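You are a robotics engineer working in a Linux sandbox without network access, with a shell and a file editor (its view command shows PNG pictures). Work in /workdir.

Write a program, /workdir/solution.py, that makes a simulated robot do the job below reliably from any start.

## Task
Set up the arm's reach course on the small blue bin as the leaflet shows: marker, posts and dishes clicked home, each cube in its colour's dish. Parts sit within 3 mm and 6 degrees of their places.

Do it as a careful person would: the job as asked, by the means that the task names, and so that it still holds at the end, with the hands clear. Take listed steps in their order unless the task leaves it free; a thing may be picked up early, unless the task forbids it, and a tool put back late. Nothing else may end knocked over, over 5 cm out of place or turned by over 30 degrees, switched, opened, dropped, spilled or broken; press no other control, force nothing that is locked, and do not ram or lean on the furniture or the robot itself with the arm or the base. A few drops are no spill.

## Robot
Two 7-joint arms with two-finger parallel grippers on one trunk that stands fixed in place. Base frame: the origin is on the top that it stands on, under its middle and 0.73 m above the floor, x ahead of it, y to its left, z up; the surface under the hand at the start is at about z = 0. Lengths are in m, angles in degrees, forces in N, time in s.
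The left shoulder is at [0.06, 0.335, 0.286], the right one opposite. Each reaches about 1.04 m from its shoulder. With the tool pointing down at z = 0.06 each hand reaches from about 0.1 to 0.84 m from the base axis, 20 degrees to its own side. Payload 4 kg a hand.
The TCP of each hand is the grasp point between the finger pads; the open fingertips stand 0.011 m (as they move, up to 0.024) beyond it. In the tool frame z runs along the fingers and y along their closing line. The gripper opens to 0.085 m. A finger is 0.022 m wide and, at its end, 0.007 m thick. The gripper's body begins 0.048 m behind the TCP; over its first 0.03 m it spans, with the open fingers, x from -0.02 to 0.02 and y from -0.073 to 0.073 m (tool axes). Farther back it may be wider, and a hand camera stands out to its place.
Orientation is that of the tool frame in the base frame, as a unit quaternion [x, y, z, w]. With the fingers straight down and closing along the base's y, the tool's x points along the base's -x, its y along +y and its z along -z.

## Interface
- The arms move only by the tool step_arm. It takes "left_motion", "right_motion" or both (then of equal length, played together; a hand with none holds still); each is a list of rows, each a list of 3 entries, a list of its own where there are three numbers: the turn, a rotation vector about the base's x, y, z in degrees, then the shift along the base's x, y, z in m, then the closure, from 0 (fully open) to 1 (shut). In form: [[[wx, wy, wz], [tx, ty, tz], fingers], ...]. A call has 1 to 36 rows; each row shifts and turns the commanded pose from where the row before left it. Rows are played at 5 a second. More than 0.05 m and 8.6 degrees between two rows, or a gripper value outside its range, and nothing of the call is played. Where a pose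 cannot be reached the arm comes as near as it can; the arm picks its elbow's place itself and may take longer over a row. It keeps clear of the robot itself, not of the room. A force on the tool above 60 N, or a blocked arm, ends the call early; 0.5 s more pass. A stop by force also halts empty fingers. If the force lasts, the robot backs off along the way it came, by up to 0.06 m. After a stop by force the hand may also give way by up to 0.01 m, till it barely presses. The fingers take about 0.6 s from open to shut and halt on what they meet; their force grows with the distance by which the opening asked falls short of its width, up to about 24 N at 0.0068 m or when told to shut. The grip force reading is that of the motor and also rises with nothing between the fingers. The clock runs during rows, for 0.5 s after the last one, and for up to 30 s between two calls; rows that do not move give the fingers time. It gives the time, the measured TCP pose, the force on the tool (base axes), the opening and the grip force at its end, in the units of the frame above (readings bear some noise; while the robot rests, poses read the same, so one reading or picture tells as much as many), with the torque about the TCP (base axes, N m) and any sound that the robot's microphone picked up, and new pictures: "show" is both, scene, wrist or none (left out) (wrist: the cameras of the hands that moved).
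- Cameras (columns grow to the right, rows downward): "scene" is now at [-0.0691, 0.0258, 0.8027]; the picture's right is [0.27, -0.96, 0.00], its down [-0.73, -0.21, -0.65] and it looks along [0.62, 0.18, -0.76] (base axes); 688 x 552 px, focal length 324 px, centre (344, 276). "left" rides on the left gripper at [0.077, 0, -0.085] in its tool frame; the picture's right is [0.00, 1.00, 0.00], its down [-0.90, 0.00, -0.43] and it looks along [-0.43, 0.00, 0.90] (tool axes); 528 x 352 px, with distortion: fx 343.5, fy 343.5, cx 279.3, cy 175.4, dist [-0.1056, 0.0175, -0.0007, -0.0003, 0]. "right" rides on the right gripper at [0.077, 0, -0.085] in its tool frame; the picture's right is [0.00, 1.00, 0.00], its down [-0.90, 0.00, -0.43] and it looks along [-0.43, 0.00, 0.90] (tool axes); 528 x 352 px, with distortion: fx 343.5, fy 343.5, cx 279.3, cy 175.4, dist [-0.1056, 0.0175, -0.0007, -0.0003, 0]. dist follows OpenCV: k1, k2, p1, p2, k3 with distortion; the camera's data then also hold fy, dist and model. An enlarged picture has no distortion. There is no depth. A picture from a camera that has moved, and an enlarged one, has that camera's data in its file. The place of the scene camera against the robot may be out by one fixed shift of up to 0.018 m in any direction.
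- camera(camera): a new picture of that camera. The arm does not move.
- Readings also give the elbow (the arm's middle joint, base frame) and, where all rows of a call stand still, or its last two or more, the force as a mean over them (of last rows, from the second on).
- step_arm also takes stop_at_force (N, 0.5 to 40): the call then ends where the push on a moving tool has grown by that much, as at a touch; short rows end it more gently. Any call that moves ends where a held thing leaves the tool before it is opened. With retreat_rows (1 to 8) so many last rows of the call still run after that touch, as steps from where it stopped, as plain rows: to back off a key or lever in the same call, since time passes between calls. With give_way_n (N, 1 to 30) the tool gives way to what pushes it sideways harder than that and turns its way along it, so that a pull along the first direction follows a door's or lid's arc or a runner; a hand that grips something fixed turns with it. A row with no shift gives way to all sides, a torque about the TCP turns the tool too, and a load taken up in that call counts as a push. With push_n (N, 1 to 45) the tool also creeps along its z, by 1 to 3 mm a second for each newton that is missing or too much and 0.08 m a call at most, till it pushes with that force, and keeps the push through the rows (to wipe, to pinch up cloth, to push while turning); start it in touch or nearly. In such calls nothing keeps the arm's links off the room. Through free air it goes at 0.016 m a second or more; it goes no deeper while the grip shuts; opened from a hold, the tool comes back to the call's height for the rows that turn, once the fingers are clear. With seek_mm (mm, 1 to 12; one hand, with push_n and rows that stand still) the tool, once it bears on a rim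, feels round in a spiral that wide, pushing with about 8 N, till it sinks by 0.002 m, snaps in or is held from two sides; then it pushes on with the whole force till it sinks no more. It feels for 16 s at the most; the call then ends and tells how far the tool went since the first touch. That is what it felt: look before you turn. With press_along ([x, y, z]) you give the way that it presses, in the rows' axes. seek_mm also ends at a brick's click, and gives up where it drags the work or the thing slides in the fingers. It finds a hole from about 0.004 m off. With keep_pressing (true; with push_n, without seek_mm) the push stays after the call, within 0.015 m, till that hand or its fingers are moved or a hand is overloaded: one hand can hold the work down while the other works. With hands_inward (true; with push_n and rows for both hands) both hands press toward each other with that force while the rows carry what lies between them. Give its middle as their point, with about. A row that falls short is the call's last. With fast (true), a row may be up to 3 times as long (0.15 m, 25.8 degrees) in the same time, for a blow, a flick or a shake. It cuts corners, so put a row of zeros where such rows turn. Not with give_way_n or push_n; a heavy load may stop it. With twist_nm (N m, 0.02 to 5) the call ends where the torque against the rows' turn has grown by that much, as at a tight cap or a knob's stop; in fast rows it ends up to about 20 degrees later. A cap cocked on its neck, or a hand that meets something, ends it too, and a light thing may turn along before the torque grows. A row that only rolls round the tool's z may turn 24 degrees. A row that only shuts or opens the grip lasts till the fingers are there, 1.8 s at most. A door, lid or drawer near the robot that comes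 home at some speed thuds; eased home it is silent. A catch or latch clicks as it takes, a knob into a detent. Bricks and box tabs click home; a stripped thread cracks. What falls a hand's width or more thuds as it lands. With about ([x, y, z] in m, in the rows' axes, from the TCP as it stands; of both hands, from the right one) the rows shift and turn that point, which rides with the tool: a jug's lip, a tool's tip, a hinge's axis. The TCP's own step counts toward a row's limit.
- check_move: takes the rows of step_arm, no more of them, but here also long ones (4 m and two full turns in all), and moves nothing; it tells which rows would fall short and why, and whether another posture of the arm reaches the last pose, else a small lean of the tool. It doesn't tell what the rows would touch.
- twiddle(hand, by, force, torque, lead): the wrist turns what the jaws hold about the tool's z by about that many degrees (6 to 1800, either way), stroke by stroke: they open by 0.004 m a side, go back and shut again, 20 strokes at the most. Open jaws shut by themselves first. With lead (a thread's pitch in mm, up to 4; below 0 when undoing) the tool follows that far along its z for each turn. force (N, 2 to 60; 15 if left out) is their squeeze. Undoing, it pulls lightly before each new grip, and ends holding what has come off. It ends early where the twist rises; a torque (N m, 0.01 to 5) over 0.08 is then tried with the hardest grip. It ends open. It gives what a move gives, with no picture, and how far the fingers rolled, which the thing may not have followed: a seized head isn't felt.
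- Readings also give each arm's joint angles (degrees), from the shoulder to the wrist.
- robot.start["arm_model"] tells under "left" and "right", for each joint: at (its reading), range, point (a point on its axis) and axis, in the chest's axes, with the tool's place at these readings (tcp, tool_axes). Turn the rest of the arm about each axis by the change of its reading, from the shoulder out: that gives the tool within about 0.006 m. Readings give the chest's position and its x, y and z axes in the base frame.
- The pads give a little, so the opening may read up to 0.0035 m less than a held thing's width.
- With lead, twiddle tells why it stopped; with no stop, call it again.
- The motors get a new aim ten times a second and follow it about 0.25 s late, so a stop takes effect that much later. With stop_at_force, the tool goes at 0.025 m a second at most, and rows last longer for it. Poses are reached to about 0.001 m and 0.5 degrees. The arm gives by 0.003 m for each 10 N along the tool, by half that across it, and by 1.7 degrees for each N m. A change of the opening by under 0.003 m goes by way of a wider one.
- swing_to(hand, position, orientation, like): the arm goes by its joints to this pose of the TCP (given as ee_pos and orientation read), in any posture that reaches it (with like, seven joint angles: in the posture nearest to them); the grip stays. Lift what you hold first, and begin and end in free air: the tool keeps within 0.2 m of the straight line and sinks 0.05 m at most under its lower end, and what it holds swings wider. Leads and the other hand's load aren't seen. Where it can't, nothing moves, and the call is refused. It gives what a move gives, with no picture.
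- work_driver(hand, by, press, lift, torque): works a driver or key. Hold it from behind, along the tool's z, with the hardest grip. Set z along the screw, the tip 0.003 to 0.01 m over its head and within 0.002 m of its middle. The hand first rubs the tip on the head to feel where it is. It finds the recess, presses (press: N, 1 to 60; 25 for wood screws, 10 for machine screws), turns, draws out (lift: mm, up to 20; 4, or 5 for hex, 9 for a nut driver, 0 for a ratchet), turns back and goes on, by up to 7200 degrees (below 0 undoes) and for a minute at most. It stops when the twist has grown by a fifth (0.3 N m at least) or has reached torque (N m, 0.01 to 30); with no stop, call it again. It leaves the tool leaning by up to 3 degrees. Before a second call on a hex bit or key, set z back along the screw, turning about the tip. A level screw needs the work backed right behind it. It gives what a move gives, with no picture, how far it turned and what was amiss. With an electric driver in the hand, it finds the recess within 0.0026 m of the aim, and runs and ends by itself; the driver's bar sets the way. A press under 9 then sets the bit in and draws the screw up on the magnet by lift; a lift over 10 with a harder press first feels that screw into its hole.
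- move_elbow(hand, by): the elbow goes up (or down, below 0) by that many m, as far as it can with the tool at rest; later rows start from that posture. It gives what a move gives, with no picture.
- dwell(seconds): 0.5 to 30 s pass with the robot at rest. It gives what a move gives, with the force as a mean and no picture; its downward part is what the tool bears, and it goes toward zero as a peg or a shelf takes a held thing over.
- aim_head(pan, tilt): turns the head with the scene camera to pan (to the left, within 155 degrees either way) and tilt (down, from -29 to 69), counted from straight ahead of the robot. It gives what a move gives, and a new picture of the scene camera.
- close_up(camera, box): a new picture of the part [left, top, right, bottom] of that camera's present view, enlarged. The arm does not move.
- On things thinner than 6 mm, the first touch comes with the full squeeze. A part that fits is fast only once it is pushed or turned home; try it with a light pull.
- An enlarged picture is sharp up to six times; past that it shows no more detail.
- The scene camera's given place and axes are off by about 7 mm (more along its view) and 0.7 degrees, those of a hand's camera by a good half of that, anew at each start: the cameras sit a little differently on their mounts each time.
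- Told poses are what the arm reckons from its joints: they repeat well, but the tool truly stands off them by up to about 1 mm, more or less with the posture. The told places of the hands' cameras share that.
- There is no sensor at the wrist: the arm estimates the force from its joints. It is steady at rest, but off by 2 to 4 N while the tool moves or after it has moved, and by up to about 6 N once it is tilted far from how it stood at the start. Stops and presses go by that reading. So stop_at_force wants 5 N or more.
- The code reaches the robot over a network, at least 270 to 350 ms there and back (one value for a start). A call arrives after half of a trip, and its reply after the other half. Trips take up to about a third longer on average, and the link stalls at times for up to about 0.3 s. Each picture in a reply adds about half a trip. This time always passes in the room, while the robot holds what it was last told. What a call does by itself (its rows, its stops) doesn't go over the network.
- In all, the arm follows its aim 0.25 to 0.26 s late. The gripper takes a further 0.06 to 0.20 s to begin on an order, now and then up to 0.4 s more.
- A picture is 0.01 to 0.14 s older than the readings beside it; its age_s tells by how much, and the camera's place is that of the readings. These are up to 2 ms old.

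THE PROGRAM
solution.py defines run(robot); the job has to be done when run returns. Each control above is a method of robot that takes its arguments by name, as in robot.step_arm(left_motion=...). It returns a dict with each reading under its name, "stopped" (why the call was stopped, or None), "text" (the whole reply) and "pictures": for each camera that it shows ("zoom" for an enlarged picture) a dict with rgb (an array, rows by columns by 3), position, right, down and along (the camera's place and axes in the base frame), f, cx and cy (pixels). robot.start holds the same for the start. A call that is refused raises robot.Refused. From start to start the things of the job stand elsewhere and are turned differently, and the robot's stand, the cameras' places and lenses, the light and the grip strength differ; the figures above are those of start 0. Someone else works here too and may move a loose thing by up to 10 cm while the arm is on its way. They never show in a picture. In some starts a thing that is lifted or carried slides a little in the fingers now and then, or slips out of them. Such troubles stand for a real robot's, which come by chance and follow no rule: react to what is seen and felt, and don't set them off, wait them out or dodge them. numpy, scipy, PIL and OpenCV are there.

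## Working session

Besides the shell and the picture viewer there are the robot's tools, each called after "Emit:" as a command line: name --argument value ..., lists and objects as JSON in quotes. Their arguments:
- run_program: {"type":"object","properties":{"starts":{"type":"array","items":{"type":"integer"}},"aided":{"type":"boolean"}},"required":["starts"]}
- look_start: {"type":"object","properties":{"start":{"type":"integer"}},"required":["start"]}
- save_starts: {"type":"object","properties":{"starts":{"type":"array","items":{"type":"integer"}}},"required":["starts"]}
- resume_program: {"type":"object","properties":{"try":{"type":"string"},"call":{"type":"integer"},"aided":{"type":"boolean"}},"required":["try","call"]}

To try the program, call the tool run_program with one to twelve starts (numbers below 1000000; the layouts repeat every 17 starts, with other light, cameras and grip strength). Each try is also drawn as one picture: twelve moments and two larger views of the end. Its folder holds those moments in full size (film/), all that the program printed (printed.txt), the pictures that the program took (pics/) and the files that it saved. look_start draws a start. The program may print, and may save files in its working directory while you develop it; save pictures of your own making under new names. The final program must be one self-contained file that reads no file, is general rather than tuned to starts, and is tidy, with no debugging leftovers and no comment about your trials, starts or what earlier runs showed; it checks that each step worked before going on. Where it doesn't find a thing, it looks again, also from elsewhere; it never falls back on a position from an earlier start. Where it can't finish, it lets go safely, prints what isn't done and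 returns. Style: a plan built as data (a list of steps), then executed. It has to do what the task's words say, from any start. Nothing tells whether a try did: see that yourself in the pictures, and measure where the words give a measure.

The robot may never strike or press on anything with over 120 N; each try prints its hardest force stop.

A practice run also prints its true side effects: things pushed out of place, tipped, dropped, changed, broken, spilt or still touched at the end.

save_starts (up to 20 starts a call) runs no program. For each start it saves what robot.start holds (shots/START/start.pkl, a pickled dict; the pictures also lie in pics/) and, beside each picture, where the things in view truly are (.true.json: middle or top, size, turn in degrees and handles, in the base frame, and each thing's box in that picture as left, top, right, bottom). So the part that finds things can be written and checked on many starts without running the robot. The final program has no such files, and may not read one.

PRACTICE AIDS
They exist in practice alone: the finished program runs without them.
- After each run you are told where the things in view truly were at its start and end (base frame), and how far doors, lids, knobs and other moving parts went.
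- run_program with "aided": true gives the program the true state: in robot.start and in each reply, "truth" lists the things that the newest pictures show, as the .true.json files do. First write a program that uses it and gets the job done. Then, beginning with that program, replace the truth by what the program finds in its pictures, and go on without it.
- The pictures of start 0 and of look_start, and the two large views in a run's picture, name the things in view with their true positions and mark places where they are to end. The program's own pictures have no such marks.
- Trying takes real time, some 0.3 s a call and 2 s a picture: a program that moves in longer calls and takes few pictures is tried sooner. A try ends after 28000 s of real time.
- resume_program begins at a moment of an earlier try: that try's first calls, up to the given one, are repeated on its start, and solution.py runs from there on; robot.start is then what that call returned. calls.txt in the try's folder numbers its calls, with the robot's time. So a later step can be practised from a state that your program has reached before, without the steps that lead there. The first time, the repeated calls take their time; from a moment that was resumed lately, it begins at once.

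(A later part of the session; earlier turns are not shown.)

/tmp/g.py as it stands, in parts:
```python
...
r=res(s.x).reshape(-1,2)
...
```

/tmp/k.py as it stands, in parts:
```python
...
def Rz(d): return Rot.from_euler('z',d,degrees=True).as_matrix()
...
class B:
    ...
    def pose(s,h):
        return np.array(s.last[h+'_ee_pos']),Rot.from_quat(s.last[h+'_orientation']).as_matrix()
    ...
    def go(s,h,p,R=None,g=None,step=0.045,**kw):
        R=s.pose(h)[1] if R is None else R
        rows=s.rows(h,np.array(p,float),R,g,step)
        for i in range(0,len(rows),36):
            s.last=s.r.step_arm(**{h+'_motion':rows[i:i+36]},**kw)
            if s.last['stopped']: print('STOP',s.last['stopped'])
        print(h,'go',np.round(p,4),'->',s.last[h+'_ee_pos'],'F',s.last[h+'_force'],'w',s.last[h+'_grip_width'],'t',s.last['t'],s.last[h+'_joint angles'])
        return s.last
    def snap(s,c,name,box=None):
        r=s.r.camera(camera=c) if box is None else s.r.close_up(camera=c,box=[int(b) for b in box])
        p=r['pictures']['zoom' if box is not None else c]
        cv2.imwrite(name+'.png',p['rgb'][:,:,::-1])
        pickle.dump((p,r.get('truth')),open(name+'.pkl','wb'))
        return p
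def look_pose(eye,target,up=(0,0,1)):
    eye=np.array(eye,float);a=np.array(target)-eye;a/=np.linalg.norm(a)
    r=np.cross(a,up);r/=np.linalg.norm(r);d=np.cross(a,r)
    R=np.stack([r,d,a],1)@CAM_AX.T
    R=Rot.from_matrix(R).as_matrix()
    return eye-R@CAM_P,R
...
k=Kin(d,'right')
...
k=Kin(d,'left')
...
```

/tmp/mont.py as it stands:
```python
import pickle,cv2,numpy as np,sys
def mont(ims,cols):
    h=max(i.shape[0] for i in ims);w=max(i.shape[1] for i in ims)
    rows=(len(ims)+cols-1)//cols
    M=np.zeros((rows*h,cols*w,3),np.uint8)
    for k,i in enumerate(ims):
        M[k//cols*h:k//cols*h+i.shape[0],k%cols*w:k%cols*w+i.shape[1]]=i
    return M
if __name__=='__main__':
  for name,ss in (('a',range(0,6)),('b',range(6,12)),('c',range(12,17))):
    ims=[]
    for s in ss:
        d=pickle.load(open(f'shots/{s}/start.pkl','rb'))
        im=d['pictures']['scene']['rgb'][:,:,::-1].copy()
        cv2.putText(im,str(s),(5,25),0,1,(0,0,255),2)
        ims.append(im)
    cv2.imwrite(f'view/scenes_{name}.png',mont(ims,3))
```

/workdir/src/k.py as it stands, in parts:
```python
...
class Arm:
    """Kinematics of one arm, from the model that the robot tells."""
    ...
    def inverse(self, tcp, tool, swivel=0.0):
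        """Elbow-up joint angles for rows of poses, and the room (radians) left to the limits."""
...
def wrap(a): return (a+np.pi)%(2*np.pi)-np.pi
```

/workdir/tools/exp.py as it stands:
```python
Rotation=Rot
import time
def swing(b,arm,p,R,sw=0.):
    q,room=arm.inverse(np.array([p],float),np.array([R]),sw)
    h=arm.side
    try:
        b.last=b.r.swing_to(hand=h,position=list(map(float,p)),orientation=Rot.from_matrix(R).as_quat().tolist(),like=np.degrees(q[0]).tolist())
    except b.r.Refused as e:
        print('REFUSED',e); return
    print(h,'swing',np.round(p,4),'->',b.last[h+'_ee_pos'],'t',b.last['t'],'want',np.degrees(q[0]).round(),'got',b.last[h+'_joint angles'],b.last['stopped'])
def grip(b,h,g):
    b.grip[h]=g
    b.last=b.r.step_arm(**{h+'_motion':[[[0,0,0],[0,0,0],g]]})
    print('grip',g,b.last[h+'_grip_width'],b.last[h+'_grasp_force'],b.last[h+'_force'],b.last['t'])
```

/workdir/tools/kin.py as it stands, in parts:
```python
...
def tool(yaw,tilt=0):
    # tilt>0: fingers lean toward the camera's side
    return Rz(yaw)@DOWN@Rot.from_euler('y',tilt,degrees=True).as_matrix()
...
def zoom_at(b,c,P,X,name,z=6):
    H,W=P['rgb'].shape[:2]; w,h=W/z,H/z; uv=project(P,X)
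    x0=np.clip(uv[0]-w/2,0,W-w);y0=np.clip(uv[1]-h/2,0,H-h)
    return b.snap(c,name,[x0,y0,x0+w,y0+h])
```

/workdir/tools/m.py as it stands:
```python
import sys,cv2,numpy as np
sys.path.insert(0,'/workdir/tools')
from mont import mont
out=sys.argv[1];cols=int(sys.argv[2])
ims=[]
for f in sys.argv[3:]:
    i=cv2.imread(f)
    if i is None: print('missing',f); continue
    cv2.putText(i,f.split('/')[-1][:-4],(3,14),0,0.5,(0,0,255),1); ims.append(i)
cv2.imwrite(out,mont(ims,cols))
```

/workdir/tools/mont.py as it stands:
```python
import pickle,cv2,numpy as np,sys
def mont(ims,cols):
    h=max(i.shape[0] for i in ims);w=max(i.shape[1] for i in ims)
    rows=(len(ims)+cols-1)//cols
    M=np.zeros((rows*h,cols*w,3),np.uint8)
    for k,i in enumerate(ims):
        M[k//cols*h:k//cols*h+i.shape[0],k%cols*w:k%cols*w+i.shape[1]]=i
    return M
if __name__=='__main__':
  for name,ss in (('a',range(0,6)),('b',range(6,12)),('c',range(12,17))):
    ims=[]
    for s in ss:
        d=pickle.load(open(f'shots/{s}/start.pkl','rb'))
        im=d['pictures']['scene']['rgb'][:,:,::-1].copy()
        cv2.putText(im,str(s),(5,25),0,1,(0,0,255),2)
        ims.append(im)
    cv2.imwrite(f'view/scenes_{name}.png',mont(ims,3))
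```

View /workdir/view/a.png

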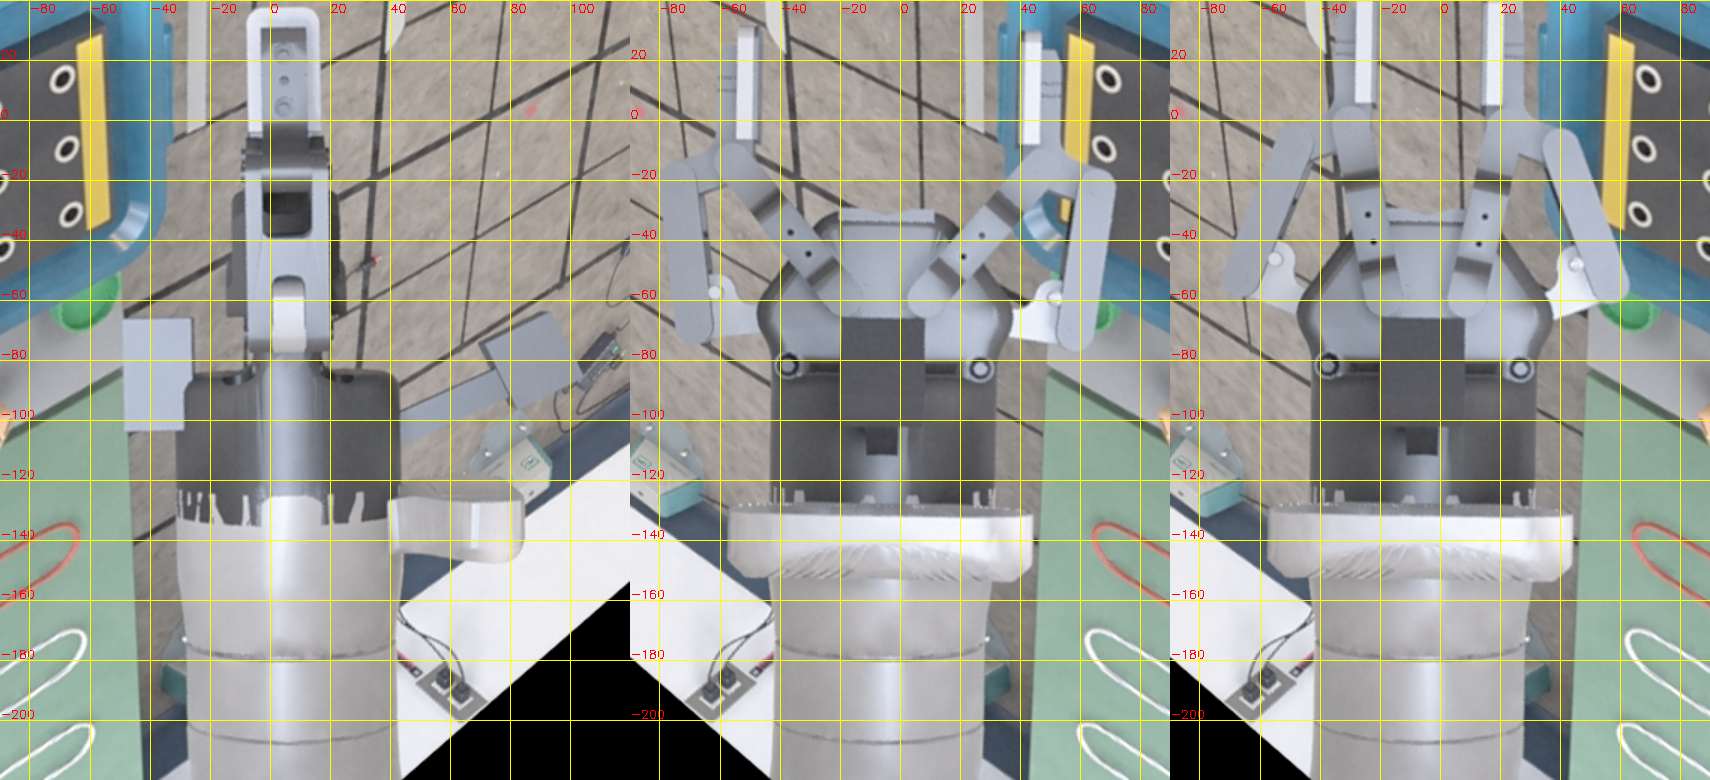

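View /workdir/view/b.png

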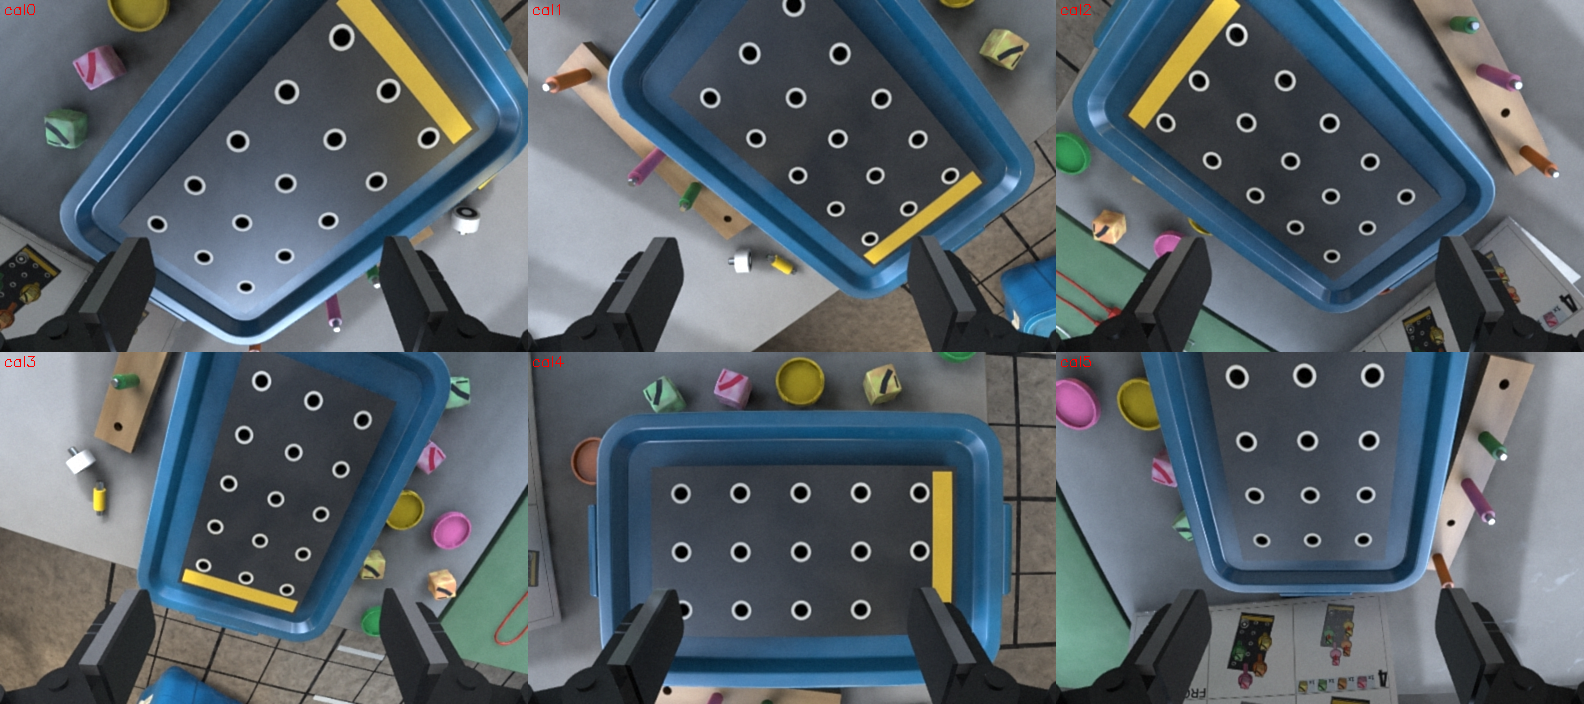

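```bash
cd /workdir; cat tools/base.py tools/kin.py tools/exp.py src/k.py > solution.py; cat >> solution.py <<'E'
def extra(r):
    return [l for l in r['text'].split('\n') if not l.startswith(('left_','right_','chest','head','t:'))]
def run(robot):
    t0=time.time()
    b=B(robot); L=Arm(robot.start,'left'); Rr=Arm(robot.start,'right'); h='left'
    swing(b,Rr,[0.25,-0.55,0.35],tool(-120,0))
    hole=lambda i,j: np.array([0.591,0.229,0.133])+Rz(45)@[i*0.045,j*0.046,0]
    def press(n,seek=None,rows=8):
        kw=dict(push_n=n)
        if seek: kw['seek_mm']=seek
        b.last=robot.step_arm(left_motion=[[[0,0,0],[0,0,0],b.grip[h]]]*rows,**kw)
        print('  press',n,seek,b.last['left_ee_pos'],b.last['left_force'],b.last['t'],b.last['left_grip_width'],b.last['stopped'],extra(b.last),[k for k in b.last if not k.startswith(('left','right','chest'))])
    def job(name,xy,ztip,yaw,pre,goal,gyaw,seat,off=(0,0,0),forces=(8,15,25),seek=None,ext=0.024):
        print('==',name)
        R=tool(yaw); p=np.r_[xy,ztip+ext]
        b.go(h,[*b.pose(h)[0][:2],0.30])
        swing(b,L,[*xy,0.27],R); b.go(h,p+[0,0,0.05],R,g=pre); b.go(h,p,R,step=0.01); grip(b,h,1.0)
        b.go(h,[*xy,0.30],R)
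        R=tool(gyaw); g=goal+off+[0,0,ztip+ext-seat]
        swing(b,L,[*g[:2],0.30],R); b.go(h,g+[0,0,0.03],R); b.snap('left',name+'_hover')
        b.go(h,g+[0,0,0.013],R,step=0.01)
        print('  seat z',g[2])
        for f in forces: press(f,seek)
        b.last=robot.dwell(seconds=0.5); print('  rest',b.last['left_ee_pos'],b.last['left_force'])
        grip(b,h,pre); b.go(h,b.pose(h)[0]+[0,0,0.05]); r=robot.camera(camera='left')
        print('  truth',[(t['name'],t['centre'],t['tilt'],t['foot_top_z']) for t in r['truth'] if t['centre'][2]>0.13 and 'leaf' not in t['name']])
    job('marker',[0.436,0.002],0.015,-180,0.35,hole(1,-2),-180,0.012)
    job('yellow',[0.599,0.035],0.024,-135,0.55,hole(-1,-1),-180,0.012,forces=(20,),seek=4,off=(0.002,0,0))
    job('green',[0.453,0.102],0.040,-230,0.55,hole(1,0),-180,0.018,forces=(20,),seek=4,off=(0,0.0,0))
    job('dish',[0.696,0.479],0.013,-180,0.1,hole(-1,-1)+[0,0,0.030],-180,0.0,forces=(8,15,25),ext=0.021)
    print('real',time.time()-t0)
E
```

```text
(no output)
```

Emit:
run_program --starts '[0]' --aided true

```text
start 0: the program ran to its end; ended at 129 s after 65 calls; force stops 0; side effects: none; picture: runs/007_start0/film.png
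truly, at the start (base frame, m): target cube middle [0.882, 0.341, 0.016], turned 38.0 degrees; target cube middle [0.541, 0.49, 0.016], turned 64.0 degrees; target cube middle [0.921, 0.282, 0.016], turned -104.0 degrees; target cube middle [0.49, 0.429, 0.016], turned 125.0 degrees; start marker middle [0.436, 0.002, 0.015], turned -75.0 degrees; target post middle [0.599, 0.035, 0.025], turned -118.0 degrees; target dish middle [0.696, 0.479, 0.012], turned -50.0 degrees; target post middle [0.453, 0.102, 0.038], turned 40.0 degrees; target dish middle [0.825, 0.267, 0.012], turned 123.0 degrees; target post middle [0.342, 0.236, 0.045], turned 40.0 degrees; target dish middle [0.603, 0.435, 0.012], turned -131.0 degrees; target post middle [0.416, 0.147, 0.052], turned 40.0 degrees; target dish middle [0.769, 0.373, 0.012], turned 23.0 degrees; course leaflet middle [0.309, 0.498, 0.133], turned 34.0 degrees; post holder middle [0.416, 0.147, 0.009], turned 40.0 degrees; peg plate middle [0.592, 0.228, 0.125], turned 45.0 degrees
truly, at the end (base frame, m): target cube middle [0.882, 0.341, 0.016], turned 38.0 degrees; target cube middle [0.541, 0.49, 0.016], turned 64.0 degrees; target cube middle [0.49, 0.429, 0.016], turned 125.0 degrees; start marker middle [0.689, 0.192, 0.146], turned -80.0 degrees; target post middle [0.592, 0.162, 0.146], turned -167.0 degrees; target dish middle [0.629, 0.51, 0.012], turned -43.0 degrees; target post middle [0.622, 0.259, 0.153], turned 75.0 degrees; target post middle [0.341, 0.236, 0.045], turned 40.0 degrees; target dish middle [0.603, 0.435, 0.012], turned -131.0 degrees; target post middle [0.416, 0.147, 0.052], turned 40.0 degrees; target dish middle [0.769, 0.373, 0.012], turned 23.0 degrees; peg plate middle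 [0.593, 0.225, 0.125], turned 45.0 degrees; small bin lid middle [0.59, 0.227, 0.119], turned 45.0 degrees; small bin middle [0.59, 0.227, 0.063], turned 45.0 degrees; post holder middle [0.416, 0.147, 0.009], turned 40.0 degrees
9, 1.5, 0.2] w 0.0389 t 97.5 [6.8, 37.6, -0.4, 67.4, 0.1, 74.3, -7.0]
  truth [('start marker', [0.689, 0.192, 0.146], 11, [0.127, 0.165]), ('target post', [0.592, 0.163, 0.146], 1, [0.121, 0.171]), ('target post', [0.622, 0.259, 0.153], 0, [0.121, 0.185])]
== dish
left go [0.6201 0.2597 0.3   ] -> [0.6201, 0.2601, 0.3007] F [1.1, 0.8, -0.9] w 0.0389 t 99.3 [6.8, 35.8, -0.2, 57.3, 0.0, 86.1, -6.9]
left swing [0.696 0.479 0.27 ] -> [0.6956, 0.479, 0.27] t 101.9 want [-13.  55.   0.  26.   0.  99.  13.] got [-13.1, 54.6, 1.0, 26.3, -0.8, 99.2, 13.7] None
left go [0.696 0.479 0.084] -> [0.6962, 0.4793, 0.084] F [0.7, 1.1, 0.2] w 0.0767 t 103.9 [-13.0, 58.5, 0.8, 52.4, -0.6, 68.9, 13.3]
left go [0.696 0.479 0.034] -> [0.6961, 0.4784, 0.0338] F [1.1, 2.3, 1.0] w 0.0767 t 106.0 [-12.9, 62.0, 0.7, 54.5, -0.6, 63.5, 13.7]
grip 1.0 0.0 15.3 [1.1, 2.3, 1.3] 107.7
left go [0.696 0.479 0.3  ] -> [0.6968, 0.4793, 0.3004] F [0.5, 0.5, 0.3] w 0.0 t 109.9 [-13.3, 58.1, 1.1, 13.0, -1.4, 109.0, 13.4]
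left swing [0.5917 0.1647 0.3   ] -> [0.591, 0.1639, 0.301] t 113.0 want [ 17.  35.   0.  58.   0.  86. -17.] got [17.3, 35.2, 0.0, 58.3, 0.1, 86.5, -17.4] None
left go [0.5917 0.1647 0.227 ] -> [0.5925, 0.1653, 0.2261] F [0.3, 0.9, 1.5] w 0.0 t 114.2 [17.0, 37.3, -0.1, 68.3, 0.1, 74.5, -17.2]
left go [0.5917 0.1647 0.21  ] -> [0.5915, 0.1649, 0.2095] F [1.7, 1.2, -0.8] w 0.0 t 116.1 [17.0, 37.9, -0.2, 70.4, 0.1, 71.7, -17.3]
  seat z 0.197
  press 8 None [0.5918, 0.1642, 0.1948] [0.1, 2.2, 6.4] 118.6 0.0 None ["left joints allow a turn about the tool's z of: [230.0, -190.0]"] ['stopped', 'text', 't', 'head pan, tilt', 'truth', 'pictures']
  press 15 None [0.5927, 0.1637, 0.1948] [-2.4, 1.1, 12.9] 121.0 0.0 None ["left joints allow a turn about the tool's z of: [230.0, -190.0]"] ['stopped', 'text', 't', 'head pan, tilt', 'truth', 'pictures']
  press 25 None [0.5931, 0.1634, 0.1946] [-4.0, 2.1, 24.9] 123.5 0.0 None ["left joints allow a turn about the tool's z of: [230.0, -190.0]"] ['stopped', 'text', 't', 'head pan, tilt', 'truth', 'pictures']
  rest [0.5931, 0.1634, 0.1946] [-4.1, 2.3, 24.8]
grip 0.1 0.0767 0.1 [-0.2, 2.5, 0.4] 127.0
left go [0.5931 0.1633 0.2443] -> [0.5917, 0.1651, 0.2283] F [1.3, 0.4, -0.8] w 0.0767 t 128.3 [16.9, 36.9, -0.2, 68.7, 0.0, 74.2, -17.1]
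  truth [('start marker', [0.689, 0.192, 0.146], 11, [0.127, 0.165]), ('target post', [0.592, 0.162, 0.146], 3, [0.121, 0.172]), ('target post', [0.622, 0.259, 0.153], 0, [0.121, 0.185])]
real 283.5216257572174
```

```bash
cd /workdir; grep -v "^left go\|swing" runs/007_start0/printed.txt | cut -c1-520
```

```text
== marker
grip 1.0 0.0321 23.6 [0.2, 0.4, 1.1] 18.8
  seat z 0.16
  press 8 None [0.6886, 0.195, 0.1798] [0.9, -0.1, 7.8] 30.2 0.0313 None ["left joints allow a turn about the tool's z of: [200.0, -180.0]"] ['stopped', 'text', 't', 'head pan, tilt', 'truth', 'pictures']
  press 15 None [0.6888, 0.1948, 0.1797] [-2.3, 2.0, 15.3] 32.6 0.0313 None ["left joints allow a turn about the tool's z of: [200.0, -180.0]"] ['stopped', 'text', 't', 'head pan, tilt', 'truth', 'pictures']
  press 25 None [0.6904, 0.1946, 0.1764] [0.3, 2.0, 21.5] 35.1 0.0313 None ["left joints allow a turn about the tool's z of: [210.0, -180.0]", 'heard: pop'] ['stopped', 'text', 't', 'head pan, tilt', 'heard', 'truth', 'pictures']
  rest [0.6906, 0.1946, 0.1768] [0.6, 2.0, 21.6]
grip 0.35 0.0556 0.1 [0.5, 1.3, 0.2] 38.8
  truth [('start marker', [0.689, 0.195, 0.146], 10, [0.128, 0.165])]
== yellow
grip 1.0 0.0149 24.1 [0.7, 1.3, 2.4] 51.5
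  seat z 0.169
  press 20 4 [0.5928, 0.1629, 0.1708] [0.7, 1.5, 2.7] 64.9 0.0149 stopped in row 8 (left hand): it sank and bears again, or is held from two sides; the commanded pose is now the measured one ["left joints allow a turn about the tool's z of: [230.0, -190.0]", 'the left tool went since the first touch: [-0.0002, -0.0014, -0.0114]', 'heard: snap', 'stopped in row 8 (left hand): it sank and bears again, or is held from two sides; the commanded pose is now the measured one'] ['stopped', 'text', 't', 'the left tool went 
  rest [0.5928, 0.1629, 0.1708] [0.4, 1.4, 2.3]
grip 0.55 0.0389 0.1 [0.4, 0.2, 2.1] 67.8
  truth [('start marker', [0.689, 0.192, 0.146], 11, [0.127, 0.165]), ('target post', [0.592, 0.163, 0.146], 2, [0.121, 0.171])]
== green
grip 1.0 0.0149 24.0 [1.1, 1.3, -0.4] 79.1
  seat z 0.179
  press 20 4 [0.6202, 0.2594, 0.1794] [0.4, 1.4, 1.3] 93.5 0.0149 stopped in row 8 (left hand): it sank and bears again, or is held from two sides; the commanded pose is now the measured one ["left joints allow a turn about the tool's z of: [210.0, -200.0]", 'the left tool went since the first touch: [-0.0029, -0.0013, -0.012]', 'heard: snap', 'stopped in row 8 (left hand): it sank and bears again, or is held from two sides; the commanded pose is now the measured one'] ['stopped', 'text', 't', 'the left tool went s
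  rest [0.6202, 0.2594, 0.1794] [0.5, 1.1, 1.1]
grip 0.55 0.0389 0.0 [0.7, 1.2, 0.9] 96.2
  truth [('start marker', [0.689, 0.192, 0.146], 11, [0.127, 0.165]), ('target post', [0.592, 0.163, 0.146], 1, [0.121, 0.171]), ('target post', [0.622, 0.259, 0.153], 0, [0.121, 0.185])]
== dish
grip 1.0 0.0 15.3 [1.1, 2.3, 1.3] 107.7
  seat z 0.197
  press 8 None [0.5918, 0.1642, 0.1948] [0.1, 2.2, 6.4] 118.6 0.0 None ["left joints allow a turn about the tool's z of: [230.0, -190.0]"] ['stopped', 'text', 't', 'head pan, tilt', 'truth', 'pictures']
  press 15 None [0.5927, 0.1637, 0.1948] [-2.4, 1.1, 12.9] 121.0 0.0 None ["left joints allow a turn about the tool's z of: [230.0, -190.0]"] ['stopped', 'text', 't', 'head pan, tilt', 'truth', 'pictures']
  press 25 None [0.5931, 0.1634, 0.1946] [-4.0, 2.1, 24.9] 123.5 0.0 None ["left joints allow a turn about the tool's z of: [230.0, -190.0]"] ['stopped', 'text', 't', 'head pan, tilt', 'truth', 'pictures']
  rest [0.5931, 0.1634, 0.1946] [-4.1, 2.3, 24.8]
grip 0.1 0.0767 0.1 [-0.2, 2.5, 0.4] 127.0
  truth [('start marker', [0.689, 0.192, 0.146], 11, [0.127, 0.165]), ('target post', [0.592, 0.162, 0.146], 3, [0.121, 0.172]), ('target post', [0.622, 0.259, 0.153], 0, [0.121, 0.185])]
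real 283.5216257572174
```

```bash
cd /workdir; R=runs/007_start0; ls $R $R/pics | head -70; python3 tools/m.py view/a.png 3 $R/{marker,yellow,green,dish}_hover.png $(ls $R/pics/*left.png | sed -n '3p;9p'); grep -n "left go\|swing" $R/printed.txt | head -12 | cut -c1-200
```

```text
runs/007_start0:
calls.txt
dish_hover.pkl
dish_hover.png
film
film.png
green_hover.pkl
green_hover.png
marker_hover.pkl
marker_hover.png
pics
printed.txt
solution.py
yellow_hover.pkl
yellow_hover.png

runs/007_start0/pics:
000_left.json
000_left.png
000_right.json
000_right.png
000_scene.json
000_scene.png
014_left.json
014_left.png
024_left.json
024_left.png
037_left.json
037_left.png
044_left.json
044_left.png
056_left.json
056_left.png
063_left.json
063_left.png
075_left.json
075_left.png
085_left.json
085_left.png
1:right swing [ 0.25 -0.55  0.35] -> [0.25, -0.5497, 0.3501] t 5.4 want [-49.  -3.  -0. 101.   0.  81. 109.] got [-46.8, -2.8, 2.4, 101.3, 0.1, 81.6, 109.4] None
3:left go [0.3786 0.4998 0.3   ] -> [0.3781, 0.5, 0.2992] F [1.2, 1.0, -0.1] w 0.0853 t 6.7 [-5.3, 8.4, 26.8, 99.7, -3.9, 73.0, -147.0]
4:left swing [0.436 0.002 0.27 ] -> [0.4357, 0.0019, 0.2702] t 13.1 want [ 41.  28.   0.  77.   0.  75. -41.] got [40.4, 27.7, -1.1, 76.9, 0.7, 75.5, -41.4] None
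5:left go [0.436 0.002 0.089] -> [0.4365, 0.0015, 0.0883] F [0.8, 1.6, 0.6] w 0.0551 t 14.9 [40.2, 39.5, -1.1, 93.1, 0.7, 47.3, -41.4]
6:left go [0.436 0.002 0.039] -> [0.4354, 0.0029, 0.0391] F [1.0, 1.0, 1.3] w 0.0551 t 16.8 [40.2, 44.2, -0.9, 95.3, 0.8, 40.4, -41.4]
8:left go [0.436 0.002 0.3  ] -> [0.4359, 0.0026, 0.3] F [0.2, 2.1, -1.8] w 0.0313 t 20.9 [40.4, 26.6, -1.0, 73.0, 0.6, 80.3, -41.2]
9:left swing [0.6879 0.1958 0.3   ] -> [0.6875, 0.1959, 0.2998] t 24.2 want [ 12.  53.   0.  24.   0. 103. -12.] got [12.3, 52.5, 1.5, 25.1, -1.1, 102.3, -11.5] None
10:left go [0.6879 0.1958 0.19  ] -> [0.6881, 0.1963, 0.1898] F [0.4, 3.2, -0.1] w 0.0313 t 25.8 [12.1, 51.9, 1.0, 46.6, -1.2, 81.6, -11.6]
11:left go [0.6879 0.1958 0.173 ] -> [0.6887, 0.1949, 0.1797] F [-2.2, 1.6, 9.9] w 0.0313 t 27.7 [12.5, 52.4, 1.1, 47.3, -0.8, 80.3, -11.5]
18:left go [0.6906 0.1946 0.2269] -> [0.6879, 0.1953, 0.2088] F [-0.4, 0.2, -1.0] w 0.0551 t 40.0 [12.5, 51.5, 1.2, 43.8, -0.8, 84.8, -11.5]
21:left go [0.6879 0.1953 0.3   ] -> [0.6878, 0.1952, 0.2999] F [2.0, 1.7, -0.4] w 0.0551 t 42.0 [12.4, 53.0, 1.5, 24.0, -1.1, 103.0, -11.5]
22:left swing [0.599 0.035 0.27 ] -> [0.5991, 0.0352, 0.2702] t 46.2 want [ 29.  46.   0.  45.   0.  90. -74.] got [29.2, 45.4, 1.5, 44.8, -1.0, 89.7, -73.2] None
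```

View /workdir/view/a.png

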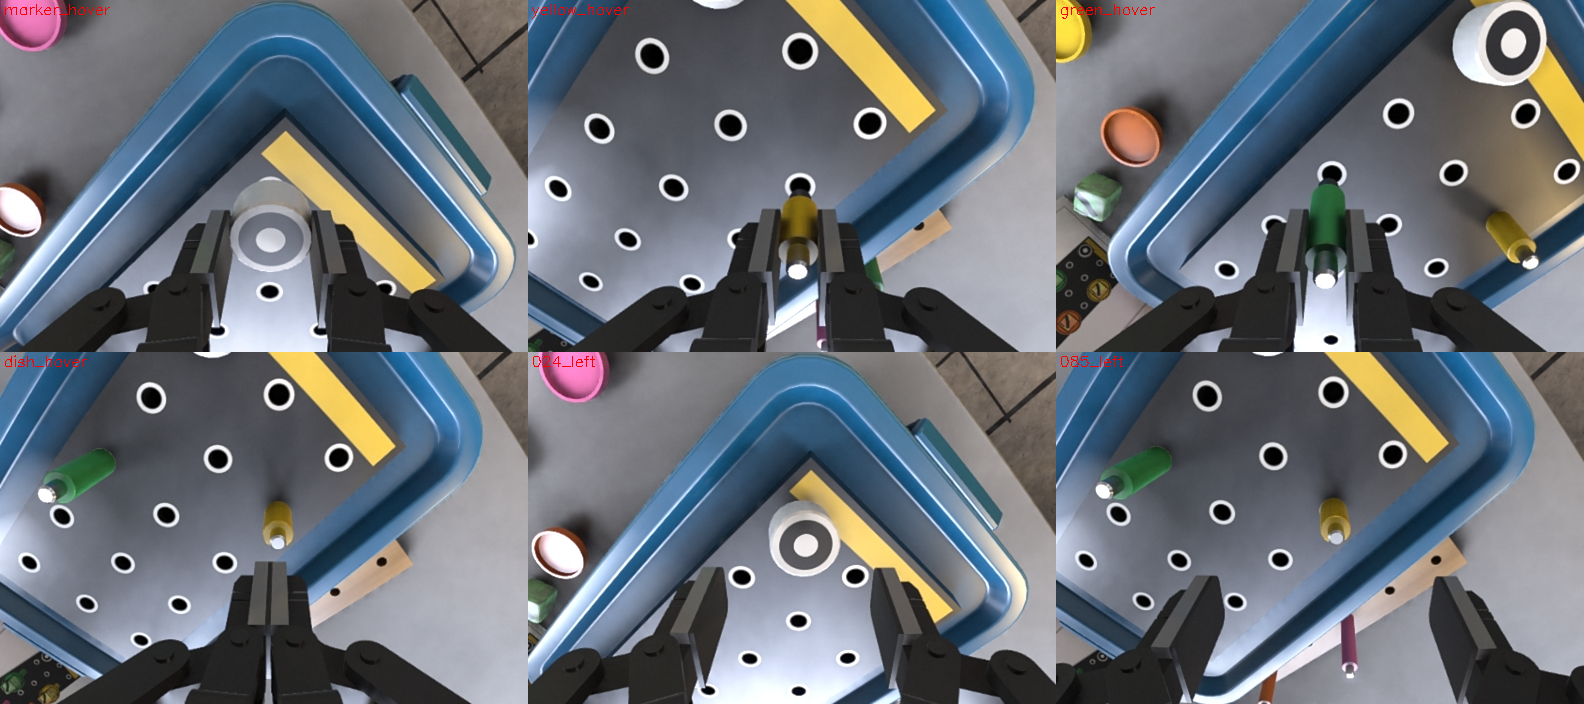

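```bash
cd /workdir; ls -la --time-style=full-iso runs/004_start*/printed.txt runs/004_start*/leaf.png runs/004_start*/solution.py | cut -c30-; 
cat tools/base.py tools/kin.py tools/exp.py src/k.py > solution.py; cat >> solution.py <<'E'
def run(robot):
    t0=time.time(); print('t0',t0%10000)
    b=B(robot); L=Arm(robot.start,'left'); Rr=Arm(robot.start,'right'); h='left'
    T=[t for t in robot.start['truth'] if t['name']=='peg plate'][0]
    c=np.array(T['centre']); yaw=T['yaw']
    swing(b,Rr,[0.25,-0.55,0.35],tool(-120,0))
    P=b.snap('scene','head')
    zoom_at(b,'scene',P,c,'headzoom',3)
    def view(name,eye,target,psi):
        eye=c*[1,1,0]+Rz(yaw)@eye; target=c*[1,1,0]+Rz(yaw)@target
        best=None
        for p_ in np.arange(0,360,10):
            p,R=look_pose(eye,target,up=-Rz(p_)[:,0])
            q,room=L.inverse(p[None],R[None])
            cost=abs(wrap(np.radians(p_-psi-yaw)))
            if room[0]>0.06 and p[2]>0.31 and (best is None or cost<best[0]): best=(cost,p,R)
        if best is None: print('no view',name); return
        swing(b,L,best[1],best[2]); return b.snap('left',name)
    view('v0',np.array([-0.2,0.0,0.50]),np.array([-0.2,-0.03,0]),-90)
    view('v1',np.array([0.0,0.05,0.45]),np.array([0.02,0.0,0]),-90)
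    view('v2',np.array([0.13,0.12,0.45]),np.array([0.24,0.0,0]),-90)
    view('v3',np.array([0.13,0.2,0.45]),np.array([0.18,0.25,0]),-180)
    P=view('v4',np.array([0.0,0.02,0.47]),np.array([0.0,0.40,0.1]),-270)
    if P is not None:
        b.snap('left','v4z',[132,60,396,236])
    print('t1',time.time()%10000,time.time()-t0)
E
```

```text
82 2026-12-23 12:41:03.099843395 +0000 runs/004_start0/leaf.png
59 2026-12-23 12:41:01.283843319 +0000 runs/004_start0/printed.txt
76 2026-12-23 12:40:54.495112964 +0000 runs/004_start0/solution.py
31 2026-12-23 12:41:03.359843406 +0000 runs/004_start13/leaf.png
62 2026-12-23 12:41:01.633786410 +0000 runs/004_start13/printed.txt
76 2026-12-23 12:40:53.770223025 +0000 runs/004_start13/solution.py
06 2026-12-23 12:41:05.391843492 +0000 runs/004_start6/leaf.png
62 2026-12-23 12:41:02.535930885 +0000 runs/004_start6/printed.txt
76 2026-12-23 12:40:54.503757810 +0000 runs/004_start6/solution.py
```

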